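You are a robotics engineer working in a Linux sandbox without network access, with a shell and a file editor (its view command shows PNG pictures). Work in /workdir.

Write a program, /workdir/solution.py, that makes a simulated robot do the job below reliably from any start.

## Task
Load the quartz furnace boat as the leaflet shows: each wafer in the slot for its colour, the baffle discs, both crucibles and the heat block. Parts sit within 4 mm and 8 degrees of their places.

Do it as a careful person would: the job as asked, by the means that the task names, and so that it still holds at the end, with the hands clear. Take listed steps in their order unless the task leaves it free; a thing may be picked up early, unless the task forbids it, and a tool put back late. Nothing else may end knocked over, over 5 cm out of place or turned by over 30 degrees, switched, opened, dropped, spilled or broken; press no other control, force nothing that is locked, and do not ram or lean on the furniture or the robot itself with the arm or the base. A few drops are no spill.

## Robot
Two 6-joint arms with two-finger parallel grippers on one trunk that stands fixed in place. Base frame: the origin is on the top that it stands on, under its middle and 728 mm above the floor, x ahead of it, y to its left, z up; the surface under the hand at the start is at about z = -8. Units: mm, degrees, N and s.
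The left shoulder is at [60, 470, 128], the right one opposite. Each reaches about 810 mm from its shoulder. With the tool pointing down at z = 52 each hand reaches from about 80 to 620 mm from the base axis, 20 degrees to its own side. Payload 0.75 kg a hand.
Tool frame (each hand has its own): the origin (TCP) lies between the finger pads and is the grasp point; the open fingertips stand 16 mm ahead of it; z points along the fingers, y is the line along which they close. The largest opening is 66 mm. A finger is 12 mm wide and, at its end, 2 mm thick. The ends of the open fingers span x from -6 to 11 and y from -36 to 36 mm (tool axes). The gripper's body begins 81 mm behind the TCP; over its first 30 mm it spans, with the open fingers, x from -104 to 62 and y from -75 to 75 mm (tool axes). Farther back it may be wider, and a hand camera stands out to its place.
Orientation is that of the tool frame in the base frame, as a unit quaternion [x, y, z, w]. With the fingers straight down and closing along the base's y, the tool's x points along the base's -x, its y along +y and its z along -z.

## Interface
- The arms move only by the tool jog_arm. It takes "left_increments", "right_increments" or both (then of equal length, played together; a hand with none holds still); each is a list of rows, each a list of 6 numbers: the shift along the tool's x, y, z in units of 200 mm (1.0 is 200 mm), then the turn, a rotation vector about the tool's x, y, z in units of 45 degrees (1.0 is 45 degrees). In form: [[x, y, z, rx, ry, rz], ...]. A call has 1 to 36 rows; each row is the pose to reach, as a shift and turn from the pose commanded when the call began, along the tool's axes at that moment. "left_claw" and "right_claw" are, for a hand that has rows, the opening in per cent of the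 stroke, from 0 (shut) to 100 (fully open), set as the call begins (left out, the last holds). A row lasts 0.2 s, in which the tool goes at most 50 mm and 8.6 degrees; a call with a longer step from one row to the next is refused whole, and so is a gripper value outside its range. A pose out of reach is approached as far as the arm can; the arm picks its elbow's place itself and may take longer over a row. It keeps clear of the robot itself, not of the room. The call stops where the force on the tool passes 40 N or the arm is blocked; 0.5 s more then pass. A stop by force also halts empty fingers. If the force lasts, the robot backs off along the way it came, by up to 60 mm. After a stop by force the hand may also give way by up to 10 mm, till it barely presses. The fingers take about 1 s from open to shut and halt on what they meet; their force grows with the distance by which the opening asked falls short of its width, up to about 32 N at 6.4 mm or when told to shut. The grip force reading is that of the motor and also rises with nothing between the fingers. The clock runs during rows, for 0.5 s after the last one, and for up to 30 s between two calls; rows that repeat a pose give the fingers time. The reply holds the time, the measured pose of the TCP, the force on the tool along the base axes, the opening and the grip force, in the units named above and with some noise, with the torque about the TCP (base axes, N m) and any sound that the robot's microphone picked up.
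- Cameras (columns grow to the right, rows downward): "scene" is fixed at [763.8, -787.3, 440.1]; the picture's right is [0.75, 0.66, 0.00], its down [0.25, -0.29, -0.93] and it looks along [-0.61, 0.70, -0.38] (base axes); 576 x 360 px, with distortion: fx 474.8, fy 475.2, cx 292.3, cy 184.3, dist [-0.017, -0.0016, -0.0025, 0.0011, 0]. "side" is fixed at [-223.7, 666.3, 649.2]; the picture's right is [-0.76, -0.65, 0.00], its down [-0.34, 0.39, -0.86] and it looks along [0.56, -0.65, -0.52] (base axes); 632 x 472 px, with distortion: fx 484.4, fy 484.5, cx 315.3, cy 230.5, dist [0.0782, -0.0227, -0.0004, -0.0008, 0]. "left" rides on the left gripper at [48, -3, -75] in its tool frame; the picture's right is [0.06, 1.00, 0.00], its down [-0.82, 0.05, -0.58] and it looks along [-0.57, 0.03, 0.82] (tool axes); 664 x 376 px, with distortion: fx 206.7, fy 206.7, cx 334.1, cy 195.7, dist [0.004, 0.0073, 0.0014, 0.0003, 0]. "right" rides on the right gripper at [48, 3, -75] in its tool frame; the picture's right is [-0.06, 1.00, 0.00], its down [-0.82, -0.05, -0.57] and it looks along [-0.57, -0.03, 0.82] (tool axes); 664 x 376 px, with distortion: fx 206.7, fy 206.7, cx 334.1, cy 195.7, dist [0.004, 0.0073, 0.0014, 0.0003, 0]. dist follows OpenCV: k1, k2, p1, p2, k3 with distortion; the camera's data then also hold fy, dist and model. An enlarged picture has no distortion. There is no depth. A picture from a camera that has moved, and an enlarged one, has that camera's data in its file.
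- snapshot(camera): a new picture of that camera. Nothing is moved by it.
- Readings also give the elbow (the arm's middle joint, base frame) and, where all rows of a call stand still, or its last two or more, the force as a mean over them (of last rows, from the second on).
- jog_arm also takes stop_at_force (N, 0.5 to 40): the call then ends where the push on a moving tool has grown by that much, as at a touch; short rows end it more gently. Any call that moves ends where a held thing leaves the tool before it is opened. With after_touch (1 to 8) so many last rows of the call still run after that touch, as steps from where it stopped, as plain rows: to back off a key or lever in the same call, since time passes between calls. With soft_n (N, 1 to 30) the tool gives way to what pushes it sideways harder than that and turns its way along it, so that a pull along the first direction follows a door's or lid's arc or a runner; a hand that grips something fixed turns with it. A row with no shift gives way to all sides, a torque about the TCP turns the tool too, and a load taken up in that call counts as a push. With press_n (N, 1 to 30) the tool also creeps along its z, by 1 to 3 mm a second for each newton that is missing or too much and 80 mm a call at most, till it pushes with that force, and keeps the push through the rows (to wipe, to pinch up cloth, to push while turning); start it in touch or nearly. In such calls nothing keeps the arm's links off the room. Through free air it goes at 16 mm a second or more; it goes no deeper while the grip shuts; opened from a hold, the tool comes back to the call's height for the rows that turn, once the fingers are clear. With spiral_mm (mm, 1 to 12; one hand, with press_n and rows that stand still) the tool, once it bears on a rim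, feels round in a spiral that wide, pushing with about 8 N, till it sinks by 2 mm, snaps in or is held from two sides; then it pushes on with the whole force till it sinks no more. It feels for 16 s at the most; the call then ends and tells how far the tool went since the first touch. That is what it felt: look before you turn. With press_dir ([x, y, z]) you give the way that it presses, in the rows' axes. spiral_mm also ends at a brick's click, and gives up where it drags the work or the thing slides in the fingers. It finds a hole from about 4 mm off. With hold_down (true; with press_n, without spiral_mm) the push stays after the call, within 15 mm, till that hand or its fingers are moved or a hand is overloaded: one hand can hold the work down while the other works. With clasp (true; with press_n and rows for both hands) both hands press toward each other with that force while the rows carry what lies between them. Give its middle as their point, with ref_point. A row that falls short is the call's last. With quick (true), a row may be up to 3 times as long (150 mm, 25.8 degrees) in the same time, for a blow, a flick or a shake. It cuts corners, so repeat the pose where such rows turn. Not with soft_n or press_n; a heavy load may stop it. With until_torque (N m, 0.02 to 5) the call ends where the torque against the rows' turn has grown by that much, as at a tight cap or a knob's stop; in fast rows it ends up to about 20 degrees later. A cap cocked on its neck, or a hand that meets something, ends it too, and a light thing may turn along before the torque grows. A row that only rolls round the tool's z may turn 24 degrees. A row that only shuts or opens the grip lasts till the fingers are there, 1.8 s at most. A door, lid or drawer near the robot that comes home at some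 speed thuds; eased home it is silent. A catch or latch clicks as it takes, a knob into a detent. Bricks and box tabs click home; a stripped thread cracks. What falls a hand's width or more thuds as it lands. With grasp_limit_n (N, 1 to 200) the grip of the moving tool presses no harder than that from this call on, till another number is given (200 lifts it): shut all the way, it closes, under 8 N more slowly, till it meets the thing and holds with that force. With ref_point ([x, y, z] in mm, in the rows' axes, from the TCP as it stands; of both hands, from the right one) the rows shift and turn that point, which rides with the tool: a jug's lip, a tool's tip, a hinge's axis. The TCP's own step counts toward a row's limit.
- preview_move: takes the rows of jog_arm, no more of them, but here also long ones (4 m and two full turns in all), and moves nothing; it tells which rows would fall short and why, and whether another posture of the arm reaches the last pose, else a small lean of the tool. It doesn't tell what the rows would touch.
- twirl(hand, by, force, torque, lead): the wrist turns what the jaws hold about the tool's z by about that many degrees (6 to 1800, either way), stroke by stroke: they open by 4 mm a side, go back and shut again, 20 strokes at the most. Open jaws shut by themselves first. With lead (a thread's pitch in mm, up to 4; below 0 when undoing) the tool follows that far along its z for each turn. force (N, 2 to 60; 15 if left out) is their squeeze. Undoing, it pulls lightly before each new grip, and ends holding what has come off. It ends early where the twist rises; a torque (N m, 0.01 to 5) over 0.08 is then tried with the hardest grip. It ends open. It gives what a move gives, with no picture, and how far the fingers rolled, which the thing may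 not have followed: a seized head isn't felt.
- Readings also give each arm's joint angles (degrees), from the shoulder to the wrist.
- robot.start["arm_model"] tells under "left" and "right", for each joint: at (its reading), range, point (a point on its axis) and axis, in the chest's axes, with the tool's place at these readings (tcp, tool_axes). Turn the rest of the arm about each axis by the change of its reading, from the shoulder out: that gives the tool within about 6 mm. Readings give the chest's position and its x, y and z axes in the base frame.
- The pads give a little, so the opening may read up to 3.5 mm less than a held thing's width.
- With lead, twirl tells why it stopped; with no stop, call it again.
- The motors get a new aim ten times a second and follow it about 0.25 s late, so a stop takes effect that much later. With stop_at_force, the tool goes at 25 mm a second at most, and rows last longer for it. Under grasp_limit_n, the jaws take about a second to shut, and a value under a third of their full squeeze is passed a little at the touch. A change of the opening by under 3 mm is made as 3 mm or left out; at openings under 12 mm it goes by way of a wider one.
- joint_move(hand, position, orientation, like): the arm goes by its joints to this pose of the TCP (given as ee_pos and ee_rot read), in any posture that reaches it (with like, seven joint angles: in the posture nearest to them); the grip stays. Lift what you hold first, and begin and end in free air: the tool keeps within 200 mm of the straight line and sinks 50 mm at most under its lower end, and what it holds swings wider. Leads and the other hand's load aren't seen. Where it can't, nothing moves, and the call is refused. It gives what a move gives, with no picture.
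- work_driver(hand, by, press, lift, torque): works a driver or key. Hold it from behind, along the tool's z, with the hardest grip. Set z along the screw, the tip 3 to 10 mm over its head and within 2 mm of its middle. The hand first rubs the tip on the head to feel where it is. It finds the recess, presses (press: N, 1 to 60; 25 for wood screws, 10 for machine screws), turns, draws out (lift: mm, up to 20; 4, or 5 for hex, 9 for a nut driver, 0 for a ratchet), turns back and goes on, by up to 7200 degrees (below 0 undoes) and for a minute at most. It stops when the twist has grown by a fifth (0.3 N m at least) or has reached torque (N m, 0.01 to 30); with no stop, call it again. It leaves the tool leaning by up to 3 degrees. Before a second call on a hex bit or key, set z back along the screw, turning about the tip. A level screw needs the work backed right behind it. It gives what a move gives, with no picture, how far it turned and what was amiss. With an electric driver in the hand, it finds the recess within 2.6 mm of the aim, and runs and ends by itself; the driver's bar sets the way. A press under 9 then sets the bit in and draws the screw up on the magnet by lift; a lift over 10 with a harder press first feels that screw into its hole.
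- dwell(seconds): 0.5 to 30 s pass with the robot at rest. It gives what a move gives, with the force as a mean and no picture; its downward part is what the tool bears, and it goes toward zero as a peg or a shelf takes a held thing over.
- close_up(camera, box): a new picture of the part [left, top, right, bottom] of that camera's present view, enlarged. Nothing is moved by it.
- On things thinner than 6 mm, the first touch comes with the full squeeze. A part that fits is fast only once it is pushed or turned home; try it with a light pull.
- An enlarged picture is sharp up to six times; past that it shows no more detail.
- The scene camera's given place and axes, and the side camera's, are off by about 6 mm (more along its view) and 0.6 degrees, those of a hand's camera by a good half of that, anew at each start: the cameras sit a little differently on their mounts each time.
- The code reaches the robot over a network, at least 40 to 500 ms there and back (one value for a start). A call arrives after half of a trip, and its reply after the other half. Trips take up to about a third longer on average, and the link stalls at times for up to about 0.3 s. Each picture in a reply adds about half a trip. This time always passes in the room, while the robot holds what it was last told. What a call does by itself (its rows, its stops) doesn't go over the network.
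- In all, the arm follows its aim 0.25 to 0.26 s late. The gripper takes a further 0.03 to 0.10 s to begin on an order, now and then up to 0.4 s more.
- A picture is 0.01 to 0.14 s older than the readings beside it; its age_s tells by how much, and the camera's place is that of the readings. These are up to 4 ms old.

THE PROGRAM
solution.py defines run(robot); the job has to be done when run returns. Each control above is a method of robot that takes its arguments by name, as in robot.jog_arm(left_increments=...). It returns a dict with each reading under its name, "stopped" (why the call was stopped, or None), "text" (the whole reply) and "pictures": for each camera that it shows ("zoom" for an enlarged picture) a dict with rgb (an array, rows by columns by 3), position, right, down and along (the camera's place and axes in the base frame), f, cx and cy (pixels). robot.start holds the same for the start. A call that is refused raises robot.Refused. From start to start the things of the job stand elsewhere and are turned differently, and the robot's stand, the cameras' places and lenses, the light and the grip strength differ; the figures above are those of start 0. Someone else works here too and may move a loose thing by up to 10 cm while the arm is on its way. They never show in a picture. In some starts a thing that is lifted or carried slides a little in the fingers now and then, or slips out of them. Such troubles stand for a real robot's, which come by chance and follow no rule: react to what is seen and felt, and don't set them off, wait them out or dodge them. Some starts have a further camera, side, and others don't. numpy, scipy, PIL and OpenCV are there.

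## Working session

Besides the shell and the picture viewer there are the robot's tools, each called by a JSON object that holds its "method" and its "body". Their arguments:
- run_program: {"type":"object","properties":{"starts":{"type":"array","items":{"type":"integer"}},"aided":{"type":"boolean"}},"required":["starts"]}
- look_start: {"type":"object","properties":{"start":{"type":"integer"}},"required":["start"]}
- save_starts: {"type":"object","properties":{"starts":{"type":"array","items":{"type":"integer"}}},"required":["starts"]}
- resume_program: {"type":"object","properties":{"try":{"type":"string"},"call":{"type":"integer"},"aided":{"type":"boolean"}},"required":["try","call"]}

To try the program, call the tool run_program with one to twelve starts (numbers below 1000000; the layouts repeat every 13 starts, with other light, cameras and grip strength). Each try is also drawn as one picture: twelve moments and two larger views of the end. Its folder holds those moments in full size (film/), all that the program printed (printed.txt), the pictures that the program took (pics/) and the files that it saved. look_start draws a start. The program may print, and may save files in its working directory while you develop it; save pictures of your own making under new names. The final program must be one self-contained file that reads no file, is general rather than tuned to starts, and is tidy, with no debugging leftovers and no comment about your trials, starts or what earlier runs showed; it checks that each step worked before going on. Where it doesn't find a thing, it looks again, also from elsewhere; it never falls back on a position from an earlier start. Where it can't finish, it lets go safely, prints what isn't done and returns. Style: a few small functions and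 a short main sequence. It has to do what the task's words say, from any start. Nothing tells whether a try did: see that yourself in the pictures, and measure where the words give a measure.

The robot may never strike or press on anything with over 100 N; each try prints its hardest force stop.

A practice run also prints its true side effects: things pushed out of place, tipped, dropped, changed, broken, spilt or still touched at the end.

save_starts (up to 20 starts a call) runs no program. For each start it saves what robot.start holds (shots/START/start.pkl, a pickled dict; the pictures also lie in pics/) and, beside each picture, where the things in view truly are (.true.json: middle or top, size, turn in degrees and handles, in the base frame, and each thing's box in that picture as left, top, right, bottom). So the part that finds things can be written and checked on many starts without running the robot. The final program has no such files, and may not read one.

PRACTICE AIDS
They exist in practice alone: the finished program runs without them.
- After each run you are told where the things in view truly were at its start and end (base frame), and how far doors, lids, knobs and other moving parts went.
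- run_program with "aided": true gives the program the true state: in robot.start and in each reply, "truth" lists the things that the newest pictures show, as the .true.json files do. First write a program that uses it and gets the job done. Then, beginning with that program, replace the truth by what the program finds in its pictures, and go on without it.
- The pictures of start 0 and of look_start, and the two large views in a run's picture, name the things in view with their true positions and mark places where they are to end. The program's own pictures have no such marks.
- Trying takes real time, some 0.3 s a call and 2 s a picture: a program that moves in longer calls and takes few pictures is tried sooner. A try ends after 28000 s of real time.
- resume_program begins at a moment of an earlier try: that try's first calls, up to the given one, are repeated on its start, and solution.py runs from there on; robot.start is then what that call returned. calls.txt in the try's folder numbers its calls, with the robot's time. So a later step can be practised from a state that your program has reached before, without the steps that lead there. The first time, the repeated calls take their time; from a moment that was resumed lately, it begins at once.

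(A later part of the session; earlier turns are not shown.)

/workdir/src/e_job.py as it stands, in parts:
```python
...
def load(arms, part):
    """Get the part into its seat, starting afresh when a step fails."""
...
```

View /workdir/runs/027_start31209/film.png

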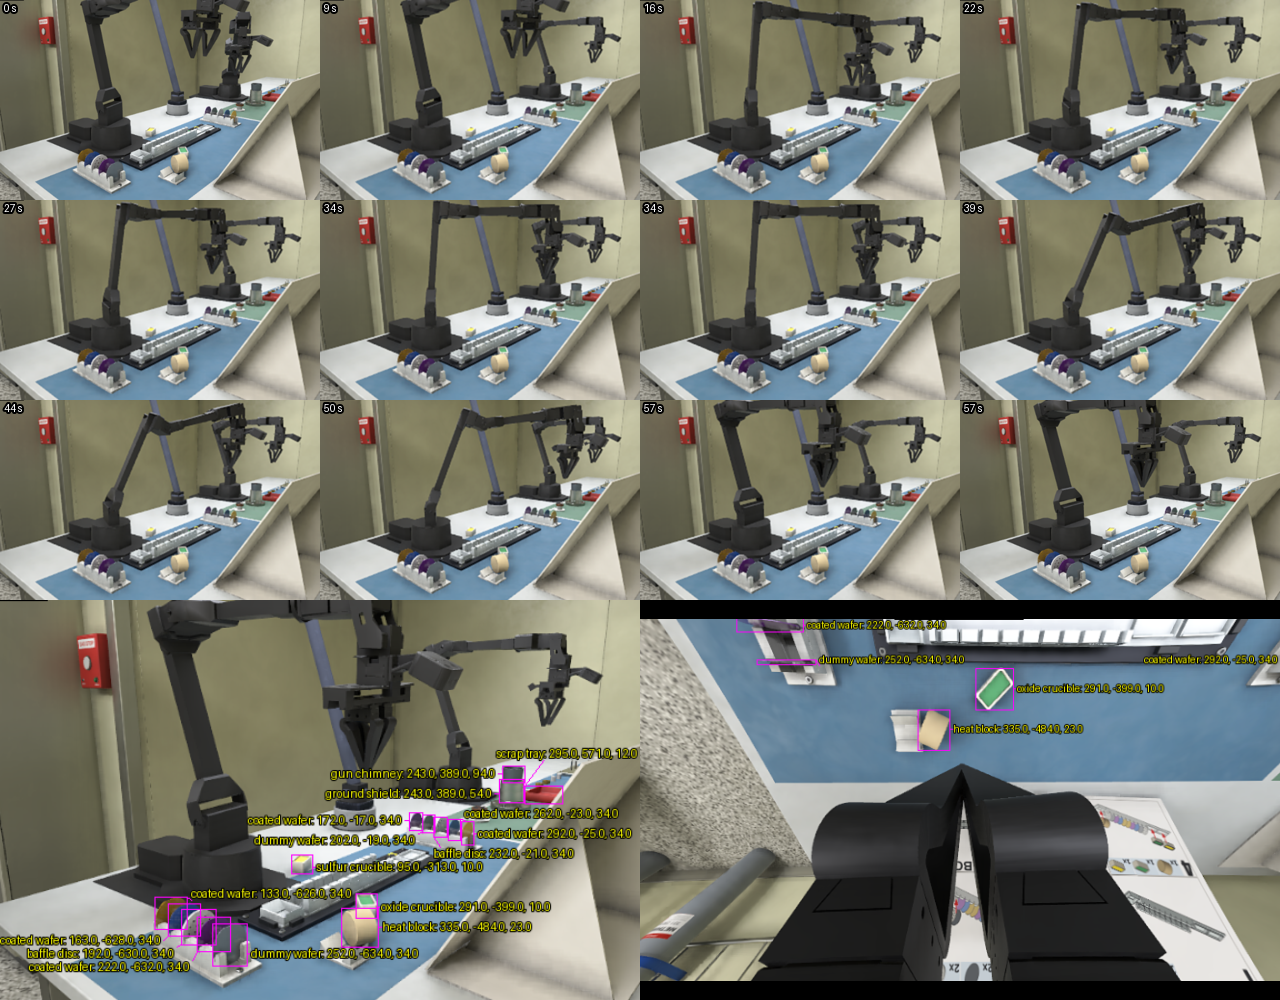

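```bash
cd /workdir && ls runs/027_start31209 runs/027_start31209/pics; cut -c1-220 runs/027_start31209/calls.txt; sed -n 420,800p solution.py
```

```text
runs/027_start31209:
calls.txt
film
film.png
pics
printed.txt
solution.py

runs/027_start31209/pics:
000_left.json
000_left.png
000_right.json
000_right.png
000_scene.json
000_scene.png
000_side.json
000_side.png
010_zoom.json
010_zoom.png
012_zoom.json
012_zoom.png
014_zoom.json
014_zoom.png
018_zoom.json
018_zoom.png
020_zoom.json
020_zoom.png
023_zoom.json
023_zoom.png
026_zoom.json
026_zoom.png
029_zoom.json
029_zoom.png
031_zoom.json
031_zoom.png
035_zoom.json
035_zoom.png
037_zoom.json
037_zoom.png
040_zoom.json
040_zoom.png
043_zoom.json
043_zoom.png
046_zoom.json
046_zoom.png
048_zoom.json
048_zoom.png
1 1.0 s jog_arm
2 2.0 s joint_move
3 9.0 s jog_arm
4 10.0 s jog_arm
5 10.8 s joint_move
6 15.6 s jog_arm
7 16.4 s jog_arm
8 16.5 s close_up
9 18.1 s jog_arm
10 18.2 s close_up
11 19.9 s jog_arm
12 20.0 s close_up
13 22.2 s jog_arm
14 23.8 s jog_arm
15 23.9 s close_up
16 25.5 s jog_arm
17 25.6 s close_up
18 27.3 s jog_arm
19 27.4 s close_up
20 30.3 s jog_arm
21 31.9 s jog_arm
22 32.0 s close_up
23 33.6 s jog_arm
24 33.7 s close_up
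25 35.4 s jog_arm
26 35.5 s close_up
27 38.6 s jog_arm
28 40.2 s jog_arm
29 40.3 s close_up
30 41.9 s jog_arm
31 42.0 s close_up
32 43.7 s jog_arm
33 43.8 s close_up
34 46.7 s jog_arm
35 48.3 s jog_arm
36 48.4 s close_up
37 50.0 s jog_arm
38 50.1 s close_up
39 51.7 s jog_arm
40 51.8 s close_up
41 57.2 s jog_arm

class Baffle(Disc):
    width = 3.0


class Block(Part):
    radius, width, hold, spare, depth, height = 23.5, 30.0, 4.0, 16.0, 12.0, 23.5
    in_seat, play = IN_CRADLE, np.array([1.5, 0.8, 2.5, 1.2, 3, 1.2])

    def patch(self, eye):
        """Points round its coloured patch as seen from eye, in its own frame."""
        rim = (self.radius - 0.4) * circle(48)
        return np.vstack([rim + (0, side * (self.width / 2 - 0.15), 0) for side in (-1, 1)])


@dataclass(eq=False)
class Crucible(Part):
    powder: tuple = None
    radius, width, hold, spare, depth, height = 24.6, 26.0, 1.0, 16.0, 6.0, 11.0
    in_seat, play = IN_POCKET, np.array([0.9, 0.9, 2.5, 2, 2.5, 1.5])

    def patch(self, eye):
        """The corners of the powder that shows past the rim from eye, in its own frame."""
        half, depth = np.array(self.powder) / 2, 2.8
        rim = half * [(1, 1), (1, -1), (-1, 1), (-1, -1)]
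        shown = np.clip(rim + (rim - eye[:2]) * depth / max(eye[2] - self.height, 10), -half, half)
        return np.c_[shown, np.full(4, self.height - depth)]

    def placing(self, place, planned):
        return nearest([place @ pose(rotation=turn("z", flip)) @ inv(self.in_hand) for flip in (0, 180)], planned)

    def is_seated(self):
        return super().is_seated() and abs(self.at[2, 0]) < np.sin(np.radians(3.2))


def blobs(view, part):
    """The outlines of the patches in the view that have the part's colour, drawn where it fades most steeply."""
    smooth = np.float32(np.minimum(cv2.GaussianBlur(view.rgb, (0, 0), 0.8) / view.white, 255 / view.white.max()))
    hue, saturation, _ = cv2.split(cv2.cvtColor(smooth, cv2.COLOR_RGB2HSV))
    overexposed = view.rgb[..., 0] > 247
    coloured = (hue > part.hue[0]) & (hue < part.hue[1] + 20 * overexposed) & (view.fingers == 0)
    outlines = []
    for least in part.saturation * np.arange(0.3, 0.9, 0.08):
        mask = cv2.morphologyEx(np.uint8(coloured & (saturation > least)), cv2.MORPH_OPEN, np.ones((3, 3)))
        outlines += [outline[:, 0] for outline in cv2.findContours(mask, cv2.RETR_LIST, cv2.CHAIN_APPROX_NONE)[0]
                     if -cv2.contourArea(outline, True) > max(30, 0.8 * cv2.contourArea(cv2.convexHull(outline)))]
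    steepness, boxes = norm(np.gradient(saturation), axis=0), []
    for outline in sorted(outlines, key=lambda outline: -sample(steepness, outline).mean()):
        box = np.r_[outline.min(0), outline.max(0)]
        if all(abs(box - other).max() > 0.15 * np.ptp(outline, axis=0).max() for other in boxes):
            boxes.append(box)
            yield np.float64(outline)


def fit_patch(view, part, outline, guess, freedom):
    """The misfit (mm) and the pose near the guess at which the part's patch best fills the outline."""
    ways = circle(24)[:, ::2].T
    reach = (outline @ ways).max(0) + 1
    scale = moved(inv(view.camera), guess[:3, 3])[2] / view.focal

    def misses(step):
        at = guess @ nudge(step * freedom)
        pixels = view.pixels(moved(at, part.patch(moved(inv(at), view.eye))))
        return np.r_[((pixels @ ways).max(0) - reach) * scale, 0.8 * step]

    best = least_squares(misses, np.zeros(6), method="lm", xtol=1e-3, ftol=1e-3)
    return np.sqrt(np.mean(best.fun ** 2)), guess @ nudge(best.x * freedom)


def fit_near(view, part, guess, freedom):
    """The part's pose if it shows at about the guess, else None."""
    pixels = view.pixels(moved(guess, part.patch(moved(inv(guess), view.eye))))
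    fits = [fit_patch(view, part, outline, guess, freedom) for outline in blobs(view, part)
            if norm(outline.mean(0) - pixels.mean(0)) < np.ptp(pixels, axis=0).max()]
    misfit, at = min(fits, key=lambda fit: fit[0], default=(np.inf, None))
    return at if misfit < 1.5 else None


def sightings(view, part):
    """The misfit and pose of each patch that could be the part standing on the bench."""
    for outline in blobs(view, part):
        shape = view.on_level(outline, 20.0)
        x, y, _ = (shape.min(0) + shape.max(0)) / 2
        if 25 < np.ptp(shape, axis=0).max() < 130 and abs(x) < 370 and abs(y) < 540 and on_bench(pose((x, y, 0))):
            fits = [fit_patch(view, part, outline, pose((x, y, part.height), turn("z", yaw)), ON_BENCH)
                    for yaw in range(0, 180, 45)]
            misfit, at = min(fits, key=lambda fit: fit[0])
            if misfit < 3:
                yield misfit, at


def on_mark(number):
    return MARKS[number] + 3 * circle(12)[:, [0, 2, 1]]


def tint(colour):
    return colour / colour.mean()


# ---------------------------------------------------------------- where things truly are

class Estimate:
    """A Kalman filter over the boat's place (x, y, z, yaw) and the errors in each arm's readings.

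    An arm's errors are a nudge of the hand (6), an offset of each joint (6) and the sag of shoulder and elbow.
    """
    ERRORS = {"left": slice(4, 18), "right": slice(18, 32)}
    PLAY = np.array([0.12, 0.12, 0.12, 0.25, 0.25, 0.4])

    def __init__(self):
        arm = [2.5, 2.5, 2.5, 0.6, 0.6, 0.6] + [2.0, 1.2, 1.5, 3.0, 2.5, 2.5] + [0.5, 0.5]
        self.state = np.zeros(32)
        self.covariance = np.diag(np.square([30.0, 30.0, 10.0, 5.0] + arm + arm))

    def boat(self, state=None):
        """The boat's frame in the base frame."""
        state = self.state if state is None else state
        return pose(state[:3], turn("z", state[3]))

    def hand(self, side, q, state=None):
        """The hand's true pose when its joints read q."""
        errors = (self.state if state is None else state)[self.ERRORS[side]]
        sag = np.r_[0, errors[12:], 0, 0, 0] * leverage(q)
        return inv(self.boat(state)) @ tool_from_joints(side, q + errors[6:12] + sag) @ FINGERTIP @ nudge(errors[:6])

    def joints(self, side, hand):
        """The joint readings at which the hand has this pose."""
        tool = self.boat() @ hand
        for _ in range(2):
            q = joints_from_tool(side, tool @ inv(FINGERTIP))
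            tool = tool_from_joints(side, q) @ FINGERTIP @ inv(self.hand(side, q)) @ hand
        return joints_from_tool(side, tool @ inv(FINGERTIP))

    def predict(self, side, q, mount):
        """The camera's pose, its slopes by the state, and its covariance."""
        camera = self.hand(side, q) @ mount
        slopes = np.array([step_between(camera, self.hand(side, q + step[32:], self.state + step[:32]) @ mount)
                           for step in 0.01 * np.eye(38)]).T / 0.01
        slopes, play = slopes[:, :32], slopes[:, 32:] * self.PLAY
        noise = play @ play.T + np.diag([0.25] * 3 + [0.02] * 3)
        return camera, slopes, slopes @ self.covariance @ slopes.T + noise

    def update(self, prediction, seen, left):
        camera, slopes, spread = prediction
        gain = self.covariance @ slopes.T @ inv(spread)
        self.state = self.state + gain @ step_between(camera, seen)
        self.covariance = self.covariance - gain @ (spread - left) @ gain.T


# ---------------------------------------------------------------- an arm

WIDE, NEAR = [0, 0, 664, 376], [133, 0, 535, 228]
EASY_JOINTS = np.array([(-120, -18, 42, -140, 25, -165), (120, 62, 150, 140, 118, 165)])
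MAST = np.array([(0, 0, 10, 60), (0, 0, 45, 55), (0, 0, 95, 35)]
                + [((110 - z) / 3, 0, z, 22) for z in range(130, 400, 20)])
PARKED = {"left": hand_pose((300, 470, 220)), "right": hand_pose((320, -450, 220))}
CARRY_Z = 120.0
STAND_OFF = pose((0, 0, -30))


def hand_points(opening):
    """Points on the fingers, the gripper's rail, its camera, its camera's housing and the wrist."""
    fingers = [(x, side * (opening / 2 + 1.5 + 0.45 * min(up, 60)), -up) for up in range(0, 90, 6)
               for x in (-5 - 0.365 * up, 0, 5 + 0.2 * up) for side in (-1, 1)]
    blocks = [(-25, 25, 75, -126, -96), (30, 62, 18, -110, -84), (-120, -30, 28, -160, -96), (-35, 35, 35, -215, -126)]
    grids = [np.mgrid[x0:x1:4j, -y:y:5j, z0:z1:3j].reshape(3, -1).T for x0, x1, y, z0, z1 in blocks]
    return np.vstack([fingers, *grids])


def at_carry_height(hand):
    return raised(hand, max(CARRY_Z - hand[2, 3], 0))


class Arm:
    def __init__(self, robot, side, estimate, parts):
        self.robot, self.side, self.estimate, self.parts = robot, side, estimate, parts
        self.take_reading(robot.start)
        self.commanded = self.q
        self.given_mount = inv(tool_from_joints(side, self.q)) @ camera_pose(robot.start["pictures"][side])
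        self.mount = inv(FINGERTIP) @ self.given_mount
        self.correction = np.eye(4)
        self.white = np.ones(3)
        self.in_step = self.knows_boat = self.parked = False
        self.held = self.empty_squeeze = None

    def take_reading(self, reply):
        rotation = Rotation.from_quat(reply[self.side + "_ee_rot"]).as_matrix()
        self.q = joints_from_tool(self.side, pose(reply[self.side + "_ee_pos"], rotation))
        self.opening, self.squeeze = reply[self.side + "_opening"], reply[self.side + "_gripper_force"]
        self.posture = reply[self.side + "_joint angles"]

    @property
    def hand(self):
        return self.estimate.hand(self.side, self.q) @ self.correction

    def strain(self, hand, opening, part=None):
        """How ill a pose suits the arm, in which it handles the part: about 100 where it cannot be taken."""
        q = self.estimate.joints(self.side, hand)
        beyond = np.maximum(EASY_JOINTS[0] - q, q - EASY_JOINTS[1]).clip(0)
        points = moved(hand, hand_points(opening))
        gaps = [fixed_distance(points),
                (norm(moved(self.estimate.boat(), points)[:, None] - MAST[:, :3], axis=2) - MAST[:, 3]).min(1),
                points[:, 2], *(other.distance(points) for other in self.parts_but(part))]
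        from_tips = norm(points - hand[:3, 3], axis=1)
        crowding = (1 - np.min(gaps, 0) / (6 + 0.12 * from_tips)).clip(0).max()
        toward_leaflets = (points[:, 0] - 0.58 * points[:, 2] - 140).clip(0).max()
        stooping = (70 - points[from_tips > 95, 2]).clip(0).max()
        return beyond @ (2 + 0.3 * beyond) + 100 * crowding ** 2 + 0.4 * toward_leaflets + 0.5 * stooping

    def parts_but(self, one):
        return [part for part in self.parts if part.at is not None and part is not one]

    def from_base(self, hand):
        return inv(self.estimate.boat()) @ hand

    def send(self, command, control, **order):
        """Give an order that is to end at the joint command."""
        try:
            reply = control(**order)
        except self.robot.Refused as refusal:
            raise Trouble(f"the {self.side} arm refuses a move: {refusal}") from refusal
        self.take_reading(reply)
        if reply["stopped"] or "out of reach" in reply["text"] or abs(self.q - command).max() > 8:
            self.commanded, self.in_step = self.q, False
            raise Trouble(f"the {self.side} arm {reply['stopped'] or 'falls short'}")
        self.commanded = command

    def get_in_step(self):
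        """Move by the joints to where the arm is, so as to know exactly which pose is commanded."""
        tool = tool_from_joints(self.side, self.q)
        self.send(self.q, self.robot.joint_move, hand=self.side, position=tool[:3, 3].tolist(), like=self.posture,
                  orientation=Rotation.from_matrix(tool[:3, :3]).as_quat().tolist())
        self.in_step = True

    def rows(self, commands):
        start = tool_from_joints(self.side, self.commanded)
        steps = [step_between(start, tool_from_joints(self.side, q)) for q in commands]
        return {self.side + "_increments": (steps / np.repeat([200, 45], 3)).tolist()}

    def jog(self, commands, opening=None):
        """Play joint commands, one row each."""
        claw = {} if opening is None else {self.side + "_claw": float(np.clip(100 * opening / STROKE, 0, 100))}
        self.send(commands[-1], self.robot.jog_arm, **self.rows(commands), **claw)

    def follow(self, path):
        """Lead the joints along the path, commanding each ahead by what its friction holds it back."""
        commands, lag = [self.commanded], self.q - self.commanded
        for last, q in itertools.pairwise((self.q, *path)):
            low = np.array([-0.12, 0.9 * leverage(q)[1] - 0.4, -0.1, -0.15, -0.2, -0.2])
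            high = np.array([0.12, 2.85 * leverage(q)[1] + 0.05, 0.8, 0.15, 0.2, 0.2])
            slack = np.maximum(np.maximum(low - lag, lag - high) - 0.05 * abs(q - last), 0)
            lag = np.clip(lag - 8 * (q - last), low - slack, high + slack)
            step = step_between(tool_from_joints(self.side, commands[-1]), tool_from_joints(self.side, q - lag))
            count = int(max(norm(step[:3]) / 45, norm(step[3:]) / 8)) + 2
            commands += list(np.linspace(commands[-1], q - lag, count)[1:])
        commands.append(commands[-1])
        for first in range(1, len(commands), 36):
            self.jog(commands[first:first + 36])

    def angles(self, hand):
        """A pose's yaw, pitch and roll, the yaw counted within half a turn of the arm's own heading."""
        angles = Rotation.from_matrix(hand[:3, :3] @ DOWN).as_euler("ZYX", degrees=True)
        x, y, _ = hand[:3, 3] - moved(inv(self.estimate.boat()), SHOULDER[self.side])
        heading = np.degrees(np.arctan2(y, x))
        return np.r_[heading + (angles[0] - heading + 180) % 360 - 180, angles[1:]]

    def line(self, a, b, pace):
        """The joints along a straight, eased line, bent outward where the upper arm would lean far back."""
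        start, change = self.angles(a), self.angles(b) - self.angles(a)
        shares = np.linspace(0, 1, int(1.5 * max(norm(b[:3, 3] - a[:3, 3]) / pace, norm(change) / 5)) + 2)
        hands = [pose(a[:3, 3] + share * (b - a)[:3, 3], turn("ZYX", start + share * change) @ DOWN)
                 for share in shares ** 2 * (3 - 2 * shares)]
        path = np.array([self.estimate.joints(self.side, hand @ inv(self.correction)) for hand in hands])
        too_far = (min(EASY_JOINTS[0, 1], path[0, 1], path[-1, 1]) - path[:, 1]).clip(0)
        return (path + np.outer(too_far, (0, 1, -1, 0, 0, 0)))[1:]

    def go(self, *goals, pace=25.0):
        """Move through the goals, at no more than pace mm a row."""
        self.follow(np.vstack([self.line(a, b, pace) for a, b in itertools.pairwise((self.hand, *goals))]))

    def travel(self, goal):
        """Go to the goal: up, across and down, unless it lies straight ahead or behind."""
        if not self.in_step:
            self.go(at_carry_height(self.hand))
            self.get_in_step()
        if norm(np.delete(step_between(self.hand, goal), 2)) < 20:
            self.go(goal)
        else:
            self.go(at_carry_height(self.hand), at_carry_height(goal), goal)

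    def reaches(self, goal):
        """Whether the robot, by its own preview, can travel to the goal with the fingers as they are."""
        across = self.line(at_carry_height(self.hand), at_carry_height(goal), 25)
        down = self.line(at_carry_height(goal), goal, 50)
        return "fall short" not in self.robot.preview_move(**self.rows([*across[::4], *down]))["text"]

    def is_at(self, goal, play):
        return norm(step_between(self.hand, goal) / play) < 1

    def settle(self, goal, play):
        """Make up for what the last move fell short, unless something holds the hand back."""
        for attempt in range(4):
            if self.is_at(goal, play):
                return
            if attempt and norm((self.hand - goal)[:3, 3]) > 12:
                raise Trouble(f"something is in the {self.side} hand's way")
            self.go(goal, pace=6)

    def grip(self, opening):
        self.jog([self.commanded] * (1 if opening else 4), opening)

    def shut(self):
        """Shut the fingers, and do so once more if they take hold only weakly."""
        opening = self.opening
        self.grip(0)
        if self.squeeze < 1.15 * self.empty_squeeze:
            self.grip(opening)
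            self.grip(0)

    def feels(self, part):
        """Whether the shut fingers stand as wide as the part and press harder than when empty; a no is confirmed."""
        for _ in range(5):
            as_wide = abs(self.opening + 1.1 - part.width) < 0.8 + 0.08 * part.width
            if as_wide and self.squeeze > 1.06 * self.empty_squeeze:
                return True
            self.take_reading(self.robot.dwell(seconds=0.5))
        return False

    def let_go(self):
        self.held = None
        self.grip(self.opening + 8)
        self.go(self.hand @ STAND_OFF, pace=8)

    def park(self):
        if not self.parked:
            self.travel(self.from_base(PARKED[self.side]))
        self.parked = True

    def view(self, box=NEAR):
        picture = self.robot.close_up(camera=self.side, box=box)["pictures"]["zoom"]
        self.q = joints_from_tool(self.side, camera_pose(picture) @ inv(self.given_mount))
        if self.held:
            self.held.at = self.hand @ self.held.in_hand
        view = View(np.float32(picture["rgb"]), picture["f"], np.array([picture["cx"], picture["cy"]]),
                    self.hand @ self.mount, self.white, np.zeros(picture["rgb"].shape[:2], np.float32))
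        self.cover(view)
        return view

    def cover(self, view):
        for side, shape in itertools.product((-1, 1), (TIP, KNUCKLE)):
            pixels = view.pixels(on_finger(shape + ROOT, self.opening, side), self.mount)
            cv2.fillConvexPoly(view.fingers, cv2.convexHull(np.int32(pixels)), 1)

    def fingers_in(self, view):
        edges = finger_edges(self.opening)
        return edges[view.inside(view.pixels(edges[:, :3]))]

    def calibrate(self):
        """Learn how the camera sits on the hand from the fingers' outline, and how they feel when empty."""
        spread = np.diag([4, 4, 6.5, 0.35, 0.35, 0.35]) ** 2
        for opening in (STROKE, 14.0):
            self.grip(opening)
            view = self.view([190, 90, 478, 253])
            view.camera = self.mount
            spread, fit = match_edges(view, self.fingers_in, spread)
            if fit < 0.6:
                return False
            self.mount, spread = view.camera, spread + np.diag([0.01] * 3 + [0.0] * 3)
        self.grip(0)
        self.empty_squeeze = self.squeeze
        return True

    def unhidden(self, view, points, owner=None):
        """Which points show in the view, past the fingers, the fixed solids and the parts."""
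        pixels = view.pixels(points)
        shown = view.inside(pixels) & (sample(cv2.dilate(view.fingers, np.ones((7, 7))), pixels) == 0)
        shown[shown] = in_sight(points[shown], view.eye, self.parts_but(owner))
        return shown

    def edges_in(self, view):
        edges = EDGES[((view.eye - EDGES[:, :3]) * EDGES[:, 7:]).sum(1) <= 0]
```

```bash
cd /workdir && sed -n 800,1170p solution.py
```

```text
        edges = EDGES[((view.eye - EDGES[:, :3]) * EDGES[:, 7:]).sum(1) <= 0]
        return edges[self.unhidden(view, edges[:, :3])]

    def correct(self, view, prediction=None, spread=None):
        """Correct the view and the hand's pose by the boat and racks in it; tell whether they were seen."""
        prediction = prediction or self.estimate.predict(self.side, self.q, self.mount)
        trial = replace(view)
        left, fit = match_edges(trial, self.edges_in, prediction[2] if spread is None else spread)
        if fit < 0.6:
            return False
        view.camera = trial.camera
        self.estimate.update(prediction, view.camera, left)
        self.correction = inv(self.estimate.hand(self.side, self.q)) @ view.camera @ inv(self.mount)
        return True

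    def look(self, box=NEAR):
        view = self.view(box)
        self.correct(view)
        return view

    def locate(self, boxes=(NEAR, WIDE)):
        """A view in which the hand's pose has been checked; the hand rises till there is one."""
        for _ in range(3):
            for box in boxes:
                view = self.view(box)
                if self.correct(view):
                    return view
            self.go(raised(self.hand, 25), pace=8)
        raise Trouble(f"the {self.side} camera does not show the boat or a rack where expected")

    def aim(self, goal_from, play):
        """Bring the hand, as its camera sees it, to the pose goal_from(view)."""
        for _ in range(5):
            goal = goal_from(self.locate())
            if self.is_at(goal, play):
                return
            self.settle(goal, 0.85 * play)

    def find_boat(self, first):
        """Locate the hand by the row of colour marks, wherever it lies in the picture; tell whether it was seen."""
        view = self.view(WIDE)
        marks = find_marks(view)
        if marks is None:
            return False
        pixels = view.pixels(np.c_[marks, MARKS[:, 2]])
        if first:
            marks = moved(self.estimate.boat(), np.c_[marks, MARKS[:, 2]])
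            x, y, _ = marks[-1] - marks[0]
            yaw = np.degrees(np.arctan2(-x, y))
            self.estimate.state[[0, 1, 3]] = *(marks.mean(0) - turn("z", yaw) @ MARKS.mean(0))[:2], yaw
        prediction = view.camera, _, spread = self.estimate.predict(self.side, self.q, self.mount)
        spread = adjust_camera(view, np.repeat(MARKS, 2, 0), np.repeat(pixels, 2, 0),
                               np.tile(np.eye(2), (len(MARKS), 1)), view.camera, spread, 50)
        self.knows_boat = self.correct(view, prediction, spread)
        if self.knows_boat:
            self.white = view.colour(np.vstack([on_mark(1), on_mark(8)])) / DUMMY_MARK
        return self.knows_boat


def camera_pose(picture):
    axes = np.c_[picture["right"], picture["down"], picture["along"]]
    return pose(picture["position"], Rotation.from_matrix(axes).as_matrix())


# ---------------------------------------------------------------- looking round

BOAT_LOOKOUTS = {"left": [(-40, 150, 180), (-10, 110, 200), (-70, 130, 160)],
                 "right": [(270, -140, 180), (230, -100, 210), (320, -180, 210), (280, -50, 230), (370, -130, 210)]}
RACK_LOOKOUTS = [hand_pose((105, -305, 125), 90), hand_pose((-135, 270, 125), 90, 35)]
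BENCH_LOOKOUTS = [hand_pose((x, y, 250), 0, tilt) for x, y, tilt in
                  [(220, -230, -12), (330, -250, 0), (390, -250, 20), (380, -60, 20), (320, -80, 0), (200, -30, -14)]]
GRASPS = list(itertools.product((0, 180), range(-40, 66, 5)))


def boat_slot(slot):
    return pose((0, SLOT_Y[slot], BOAT_SEAT_Z))


def discs_in_rack(x, y):
    """A rack's discs; only its middle slot is cut for a thick one."""
    slots = {along: pose((x + along, y, RACK_SEAT_Z), turn("z", 90)) for along in RACK_X}
    return [Disc("wafer", at=at) if along else Baffle("baffle disc", at=at) for along, at in slots.items()]


def loose_parts():
    oxide, sulfur = (pose((0, y, 23.0), turn("z", 90)) for y in POCKET_Y)
    return [Crucible("oxide crucible", oxide, hue=(95, 160), saturation=0.43, powder=(37.2, 19.2)),
            Crucible("sulfur crucible", sulfur, hue=(44, 70), saturation=0.72, powder=(37.7, 19.6)),
            Block("heat block", pose((0, CRADLE_Y, 36.3)), hue=(20, 48), saturation=0.32)]


def call_on(arms, side):
    """Make way for the arm of that side, and have it find the boat if it has not yet."""
    arm, other = arms[side], arms["left" if side == "right" else "right"]
    other.park()
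    arm.parked = False
    if arm.knows_boat:
        return arm
    for place in BOAT_LOOKOUTS[side]:
        arm.travel(hand_pose(place) if other.knows_boat else arm.from_base(hand_pose(place)))
        if arm.calibrate() and arm.find_boat(first=not other.knows_boat):
            return arm
    raise Trouble(f"the {side} camera does not find the boat")


def read_colours(arm, racks):
    """Give each disc the slot whose mark has its colour; return the discs in the leaflet's order."""
    view = arm.look(WIDE)
    marks = np.array([tint(view.colour(on_mark(slot))) for slot in range(1, 9)])
    faces = {}
    for lookout, rack in zip(RACK_LOOKOUTS, racks):
        arm.travel(lookout)
        view = arm.locate([WIDE])
        for disc in rack:
            if not isinstance(disc, Baffle):
                points = moved(disc.at, np.vstack([radius * circle(30) for radius in (6, 11, 15, 18, 21)]))
                faces[disc] = tint(view.colour(points[arm.unhidden(view, points, disc)]))
    matches = linear_sum_assignment(norm(np.array(list(faces.values()))[:, None] - marks, axis=2) ** 2)[1]
    baffles = [disc for rack in racks for disc in rack if disc not in faces]
    steps = [(0 if np.ptp(marks[match]) > 0.25 else 1, match + 1, disc) for disc, match in zip(faces, matches)]
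    steps = sorted(steps + [(2, slot, disc) for disc, slot in zip(baffles, (0, 9))])
    for kind, slot, disc in steps:
        disc.name = f"{('coated wafer', 'dummy wafer', 'baffle disc')[kind]} of slot {slot + 1}"
        disc.seat = boat_slot(slot)
    return [disc for _, _, disc in steps]


def search_bench(arm, parts):
    """Look over the bench and put each part where most views agree that it is, or None."""
    seen = {part: [] for part in parts}
    arm.grip(STROKE)
    for lookout in BENCH_LOOKOUTS:
        arm.travel(arm.from_base(lookout))
        view = arm.look(WIDE)
        for part in parts:
            seen[part] += sightings(view, part)
    for part, found in seen.items():
        support = [sum(1 / (1 + misfit ** 2) for misfit, other in found if norm((other - at)[:3, 3]) < 25) - 0.01 * own
                   for own, at in found]
        part.at = found[np.argmax(support)][1] if found else None


def sight_on_bench(arm, part):
    """Find a loose part anew below the hand."""
    for box in (NEAR, WIDE):
        found = [fit for fit in sightings(arm.look(box), part) if fit[0] < 1.6]
        if found:
            part.at = min(found, key=lambda fit: fit[0])[1]
            return
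    part.at = None
    raise Trouble("it is no longer where it was seen")


def fit_rim(arm, view, disc):
    """The disc's pose if its outline shows about where it is thought to be, else None."""
    def rim_in(trial):
        edges = disc.rim(trial.eye)
        return edges[arm.unhidden(view, edges[:, :3], disc)]

    cameras = [disc.at @ nudge(step) @ inv(disc.at) @ view.camera for step in np.diag(disc.in_seat)]
    slopes = np.array([step_between(view.camera, camera) for camera in cameras])
    trial = replace(view)
    _, fit = match_edges(trial, rim_in, slopes.T @ slopes)
    return view.camera @ inv(trial.camera) @ disc.at if fit > 0.5 else None


def shows_at(arm, part, place):
    """Whether the part shows at the place in the boat or a rack, from one of two lookouts; notes its pose."""
    aside = 70 if arm.side == "left" else -70
    for offset in [(0, aside, -75), (0, -aside, -75)] if isinstance(part, Disc) else [(0, 0, -30), (0, 0, -50)]:
        part.at = None
        hands = [(part.grasp(place, flip, tilt) @ pose(offset), tilt) for flip, tilt in GRASPS]
        costs = [arm.strain(hand, arm.opening, part) + abs(tilt) + 0.2 * turn_between(arm.hand, hand)
                 for hand, tilt in hands]
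        arm.travel(hands[np.argmin(costs)][0])
        part.at = place
        view = arm.look()
        part.at = fit_rim(arm, view, part) if isinstance(part, Disc) else fit_near(view, part, place, part.in_seat)
        if part.at is not None:
            return True
    return False


def find(arm, part):
    """Look for a part that is lost from sight: in its seat, then in the free slots or on the bench."""
    if part.in_hand is not None and shows_at(arm, part, part.seat):
        return
    if isinstance(part, Disc):
        slots = [disc.at for rack in RACKS for disc in discs_in_rack(*rack)] + [boat_slot(slot) for slot in range(10)]
        free = [slot for slot in slots if all(norm((other.at - slot)[:3, 3]) > 10 for other in arm.parts_but(part))]
        any(shows_at(arm, part, slot) for slot in free)
    else:
        search_bench(arm, [part])
    if part.at is None:
        raise Trouble("it is nowhere to be seen")


# ---------------------------------------------------------------- moving a part

# Ways to fit a grasp into a tight place: the share of the spare opening, a lean (degrees) and a rise (mm).
EASINGS = [(1.0, 0, 0), (0.5, 0, 0), (0.5, 3, 0), (0.5, -3, 0), (0.5, 4, 4), (0.5, -4, 4)]


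def grasp_options(arm, part):
    """Each way for the arm to move the part: its cost, the arm's side, and the hand's poses to take and seat it."""
    def rated(at, opening, tilt_cost):
        for flip, tilt in GRASPS:
            hand = part.grasp(at, flip, tilt)
            passed = hand, at_carry_height(hand), at_carry_height(hand @ STAND_OFF)
            yield max(arm.strain(each, opening, part) for each in passed) + tilt_cost * abs(tilt), flip, tilt, hand

    gives = sorted(rated(part.seat, part.width + 7, 1.4))
    for cost, _, tilt, take in rated(part.at, part.width + part.spare, 0.4):
        cost += 0.03 * turn_between(arm.hand, take) + 15 * sum(turn_between(take, old) < 8 for old in part.grasps_tried)
        yield next((cost + seat_cost, arm.side, take, give) for seat_cost, seat_flip, seat_tilt, give in gives
                   if (seat_tilt == tilt if isinstance(part, Crucible) else seat_flip == 0))


def plan(arms, part):
    """Ready the arm that moves the part with least strain; give it and its two poses on the part."""
    options = [option for arm in arms.values() for option in grasp_options(arm, part)]
    options.sort(key=lambda option: option[0])
    for (share, lean, rise), (cost, side, take, give) in itertools.product(EASINGS, options):
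        if cost < options[0][0] + 25:
            arm, opening = call_on(arms, side), part.width + share * part.spare
            if abs(arm.opening - opening) > 3:
                arm.grip(opening)
            take = raised(part.at @ pose(rotation=turn("x", lean)) @ inv(part.at) @ take, rise)
            if arm.reaches(raised(take, -3)):
                part.grasps_tried += (take,)
                return arm, take, give
    raise Trouble("no hand reaches it")


def approach(arms, part):
    """Bring a hand over the part, following it if it has been moved; give the arm and its two poses on the part."""
    for _ in range(4):
        arm, take, give = plan(arms, part)
        if not on_bench(part.at):
            arm.travel(take @ STAND_OFF)
            arm.aim(lambda view: take @ STAND_OFF, 1.6 * part.play)
            return arm, take, give
        for height in (50, 0):
            arm.travel(raised(take @ STAND_OFF, height))
            on_part, last = inv(part.at) @ take, take
            sight_on_bench(arm, part)
            take = nearest([part.at @ pose(rotation=turn("z", flip)) @ on_part for flip in (0, 180)], last)
            if norm(step_between(last, take)) > 18:
                break
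        else:
            arm.settle(take @ STAND_OFF, 1.6 * part.play)
            return arm, take, give
    raise Trouble("it does not stay in one place")


def pick_up(arm, part, take):
    arm.go(take, pace=8)
    arm.look()
    arm.settle(take, 1.4 * part.play)
    arm.shut()
    arm.held, part.origin, part.in_hand = part, part.at, inv(take) @ part.at
    part.in_hand[[0, 2], 3] = (inv(arm.hand) @ part.at)[[0, 2], 3]
    check_hold(arm)
    arm.go(raised(take, 30), pace=8)
    check_hold(arm)


def check_hold(arm, view=None):
    """Feel that the part is still in the fingers, and see in the view how it sits there now."""
    part = arm.held
    if not arm.feels(part):
        part.at = None
        arm.let_go()
        raise Trouble("it is not in the fingers")
    part.at = arm.hand @ part.in_hand
    if view and not isinstance(part, Disc) and (seen := fit_near(view, part, part.at, IN_FINGERS)) is not None:
        part.at, part.in_hand = seen, inv(arm.hand) @ seen


def set_down(arm, part, give):
    """Lower the part into its seat and let go once it is down; if it catches, ease it to and fro, then aim anew."""
    def over_seat(view, height=1.3 * part.depth + 6):
        check_hold(arm, view)
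        return pose((*-drift, height)) @ part.placing(part.seat, give)

    drift = np.zeros(2)
    arm.travel(at_carry_height(give))
    for _ in range(5):
        arm.go(over_seat(arm.locate()))
        arm.aim(over_seat, part.play)
        arm.go(over_seat(None, -0.5), pace=5)
        goal = over_seat(arm.locate(), -0.5)
        miss = (part.at - part.seat)[:3, 3]
        if 2.5 < miss[2] < 9:
            arm.go(*(pose(shift * part.seat[:3, 0]) @ goal for shift in (2.5, -2.5, 0)), pace=2)
            check_hold(arm, arm.locate())
        if (part.at - part.seat)[2, 3] < 0.7 * part.depth:
            arm.let_go()
            return
        drift = np.clip(drift + 0.6 * miss[:2], -1.5, 1.5)
    raise Trouble("it does not sink into its seat")


def put_back(arm):
    """Set down whatever the arm still holds where it was taken from."""
    if part := arm.held:
        check_hold(arm)
        hand = part.placing(part.origin, part.grasps_tried[-1])
        arm.travel(raised(hand, 30))
        arm.look()
        arm.settle(raised(hand, 30), part.play)
        arm.go(hand, pace=5)
        part.at = part.origin
        arm.let_go()


def transfer(arms, part):
    """Carry the part from wherever it is to its seat, and look whether it sits there."""
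    for arm in arms.values():
        put_back(arm)
    if part.at is None:
        find(call_on(arms, "right"), part)
    if not part.is_seated():
        arm, take, give = approach(arms, part)
        pick_up(arm, part, take)
        set_down(arm, part, give)
        shows_at(arm, part, part.seat)


def load(arms, part):
    """Get the part into its seat, starting afresh when a step fails."""
    for _ in range(7):
        try:
            transfer(arms, part)
            if part.is_seated():
                return
        except Trouble as trouble:
            print(f"{part.name}: {trouble}")
    raise Trouble(f"the {part.name} cannot be loaded")


def withdraw(arms):
    for step, arm in itertools.product((put_back, Arm.park), arms.values()):
        try:
            step(arm)
        except Trouble as trouble:
            print(f"{arm.side} hand: {trouble}")


def run(robot):
    racks, loose, estimate = [discs_in_rack(*rack) for rack in RACKS], loose_parts(), Estimate()
    parts = sum(racks, loose)
    arms = {side: Arm(robot, side, estimate, parts) for side in SHOULDER}
    try:
        arm = call_on(arms, "right")
        order = read_colours(arm, racks) + loose
        search_bench(arm, loose)
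        for part in order:
            load(arms, part)
        for part in sorted(order, key=lambda part: part.seat[1, 3]):
            shows_at(call_on(arms, "right"), part, part.seat)
            load(arms, part)
    except Trouble as trouble:
        print(f"Stopped, as {trouble}. Not loaded:", ", ".join(part.name for part in parts if not part.is_seated()))
    withdraw(arms)
```

```bash
cd /workdir && python3 - <<'E'
import cv2,glob,json,numpy as np
ims=[]
for f in sorted(glob.glob('runs/027_start31209/pics/*zoom.png')):
    j=json.load(open(f[:-4]+'.json')); im=cv2.imread(f); print(f,im.shape,{k:j[k] for k in j if k in('f','fx','position','box')})
    if j.get('f',j.get('fx'))<400: ims.append(cv2.resize(im,(800,453)))
while len(ims)%2: ims.append(0*ims[0])
cv2.imwrite('dev/w1.png',np.vstack([np.hstack(ims[i:i+2]) for i in range(0,len(ims),2)]))
E
cat dev/lib.py | head -60; cat dev/build.sh dev/final.sh; ls src; ls -d runs/* | tr '\n' ' '
```

```text
runs/027_start31209/pics/010_zoom.png (377, 664, 3) {'position': [225.9, -137.9, 270.8], 'f': 477.7}
runs/027_start31209/pics/012_zoom.png (377, 664, 3) {'position': [226.4, -137.0, 270.8], 'f': 477.7}
runs/027_start31209/pics/014_zoom.png (377, 664, 3) {'position': [226.5, -136.9, 270.8], 'f': 208.9}
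runs/027_start31209/pics/018_zoom.png (377, 664, 3) {'position': [186.2, -97.9, 300.7], 'f': 477.7}
runs/027_start31209/pics/020_zoom.png (377, 664, 3) {'position': [186.2, -97.9, 300.7], 'f': 477.7}
runs/027_start31209/pics/023_zoom.png (377, 664, 3) {'position': [186.2, -97.9, 300.7], 'f': 208.9}
runs/027_start31209/pics/026_zoom.png (377, 664, 3) {'position': [275.7, -178.6, 299.1], 'f': 477.7}
runs/027_start31209/pics/029_zoom.png (377, 664, 3) {'position': [275.7, -178.6, 299.1], 'f': 477.7}
runs/027_start31209/pics/031_zoom.png (377, 664, 3) {'position': [275.7, -178.6, 299.1], 'f': 208.9}
runs/027_start31209/pics/035_zoom.png (377, 664, 3) {'position': [236.3, -47.9, 320.7], 'f': 477.7}
runs/027_start31209/pics/037_zoom.png (377, 664, 3) {'position': [236.8, -47.4, 319.5], 'f': 477.7}
runs/027_start31209/pics/040_zoom.png (377, 664, 3) {'position': [236.2, -47.7, 319.8], 'f': 208.9}
runs/027_start31209/pics/043_zoom.png (377, 664, 3) {'position': [327.0, -128.1, 299.1], 'f': 477.7}
runs/027_start31209/pics/046_zoom.png (377, 664, 3) {'position': [327.0, -128.1, 299.1], 'f': 477.7}
runs/027_start31209/pics/048_zoom.png (377, 664, 3) {'position': [327.0, -128.1, 299.1], 'f': 208.9}
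import glob,pickle,sys
exec(''.join(open(f).read() for f in sorted(glob.glob('/workdir/src/*.py'))))
np.set_printoptions(precision=2,suppress=True,linewidth=200)
def rundir(r): return sorted(glob.glob(f'/workdir/runs/*{r}'))[-1]
def loadlog(r): return pickle.load(open(rundir(r)+'/log.pkl','rb'))
def mkview(e,key='camera'):
    im=np.float32(cv2.imdecode(e['png'],1)); v=View(im,e['f'],e['c'],e[key],e.get('white',np.ones(3)),np.float32(cv2.imdecode(e['fingers'],0)) if 'fingers' in e else np.zeros(im.shape[:2],np.float32))
    if e.get('arm'): mkarm(e).cover(v)
    return v
def overlay(v,edges,label=''):
    im=np.uint8(v.rgb[:,:,::-1]).copy()
    if len(edges):
      off=edge_offsets(v,edges,3)
      for u,o in zip(v.pixels(edges[:,:3]),off): cv2.circle(im,tuple(int(x*16) for x in u),16,(0,255,0) if abs(o)<1 else (0,0,255),-1,cv2.LINE_AA,4)
    cv2.putText(im,label,(3,370),0,.55,(0,255,255),1); return im
def sheet(ims,cols,out='/workdir/dev/a.png',k=1):
    ims=[cv2.resize(i,None,fx=k,fy=k,interpolation=cv2.INTER_AREA) for i in ims]
    h=max(i.shape[0] for i in ims);w=max(i.shape[1] for i in ims)
    ims=[np.pad(i,((0,h-i.shape[0]),(0,w-i.shape[1]),(0,0))) for i in ims]
    while len(ims)%cols: ims.append(ims[0]*0)
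    cv2.imwrite(out,np.vstack([np.hstack(ims[i:i+cols]) for i in range(0,len(ims),cols)]))
def mkarm(e):
    a=Arm.__new__(Arm); a.__dict__.update(e['arm']); a.parts=[]
    for n,d in e['arm']['parts']:
        p=object.__new__(globals()[n]); p.__dict__.update(d); a.parts.append(p)
    return a
def mkpart(t):
    p=object.__new__(globals()[t[0]]); p.__dict__.update(t[1]); return p
def drawpart(im,v,p,at,col):
    u=v.pixels(moved(at,p.patch(moved(inv(at),v.eye)))); cv2.polylines(im,[cv2.convexHull(np.int32(u*16))],True,col,1,cv2.LINE_AA,4)
def holdpic(e):
    v=mkview(e); p=mkpart(e['part']); im=np.uint8(v.rgb[:,:,::-1]).copy()
    if not isinstance(p,Disc):
        drawpart(im,v,p,p.at,(255,0,0))
        for o in blobs(v,p): cv2.polylines(im,[np.int32(o)],True,(0,0,255),1)
        at=fit_near(v,p,p.at,IN_FINGERS)
        if at is not None: drawpart(im,v,p,at,(0,255,0))
    return im
#!/bin/bash
cd /workdir; cat src/*.py "$@" > solution.py; python3 -m py_compile solution.py
#!/bin/bash
cd /workdir; cat src/*.py | grep -v '^ *say(' > solution.py; python3 -m py_compile solution.py
a_geom.py
b_vision.py
c_parts.py
d_arm.py
e_job.py
runs/002_start1 runs/003_start4 runs/004_start4 runs/006_start0 runs/007_start0 runs/008_start0 runs/008_start11 runs/008_start2 runs/008_start7 runs/009_start0 runs/009_start11 runs/010_start0 runs/010_start11 runs/011_start0 runs/011_start1 runs/011_start10 runs/011_start12 runs/011_start2 runs/011_start3 runs/011_start4 runs/011_start5 runs/011_start7 runs/011_start8 runs/012_start0 runs/012_start2 runs/012_start4 runs/012_start9 runs/013_start0 runs/013_start1 runs/013_start15 runs/013_start19 runs/013_start24 runs/013_start25 runs/014_start101 runs/014_start102 runs/014_start103 runs/014_start104 runs/014_start105 runs/014_start106 runs/014_start107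 runs/014_start108 runs/014_start109 runs/014_start110 runs/014_start111 runs/014_start112 runs/015_start109 runs/015_start113 runs/015_start114 runs/015_start115 runs/015_start116 runs/015_start117 runs/015_start118 runs/015_start119 runs/015_start120 runs/015_start121 runs/015_start123 runs/015_start124 runs/016_start7 runs/017_start113 runs/017_start115 runs/017_start117 runs/017_start119 runs/017_start121 runs/017_start122 runs/017_start123 runs/017_start124 runs/017_start125 runs/017_start127 runs/017_start129 runs/017_start131 runs/018_start113 runs/019_start113 runs/019_start22 runs/019_start35 runs/019_start48 runs/019_start9 runs/020_start113 runs/021_start113 runs/021_start115 runs/021_start128 runs/021_start130 runs/021_start133 runs/021_start22 runs/022_start134 runs/022_start135 runs/022_start136 runs/022_start137 runs/022_start138 runs/022_start139 runs/022_start140 runs/022_start141 runs/022_start142 runs/022_start143 runs/022_start144 runs/022_start145 runs/023_start150 runs/023_start151 runs/023_start152 runs/023_start153 runs/023_start154 runs/023_start155 runs/023_start156 runs/023_start157 runs/023_start158 runs/023_start159 runs/023_start160 runs/023_start161 runs/024_start134 runs/024_start142 runs/024_start157 runs/024_start165 runs/025_start10290 runs/025_start11903 runs/025_start12450 runs/025_start13777 runs/025_start2001 runs/025_start3120 runs/025_start4577 runs/025_start5241 runs/025_start6802 runs/025_start7336 runs/025_start8910 runs/025_start9418 runs/026_start11903 runs/027_start20800 runs/027_start21347 runs/027_start22102 runs/027_start23403 runs/027_start24704 runs/027_start26005 runs/027_start27306 runs/027_start28607 runs/027_start29908 runs/027_start31209 runs/027_start32510 runs/027_start33811 
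```

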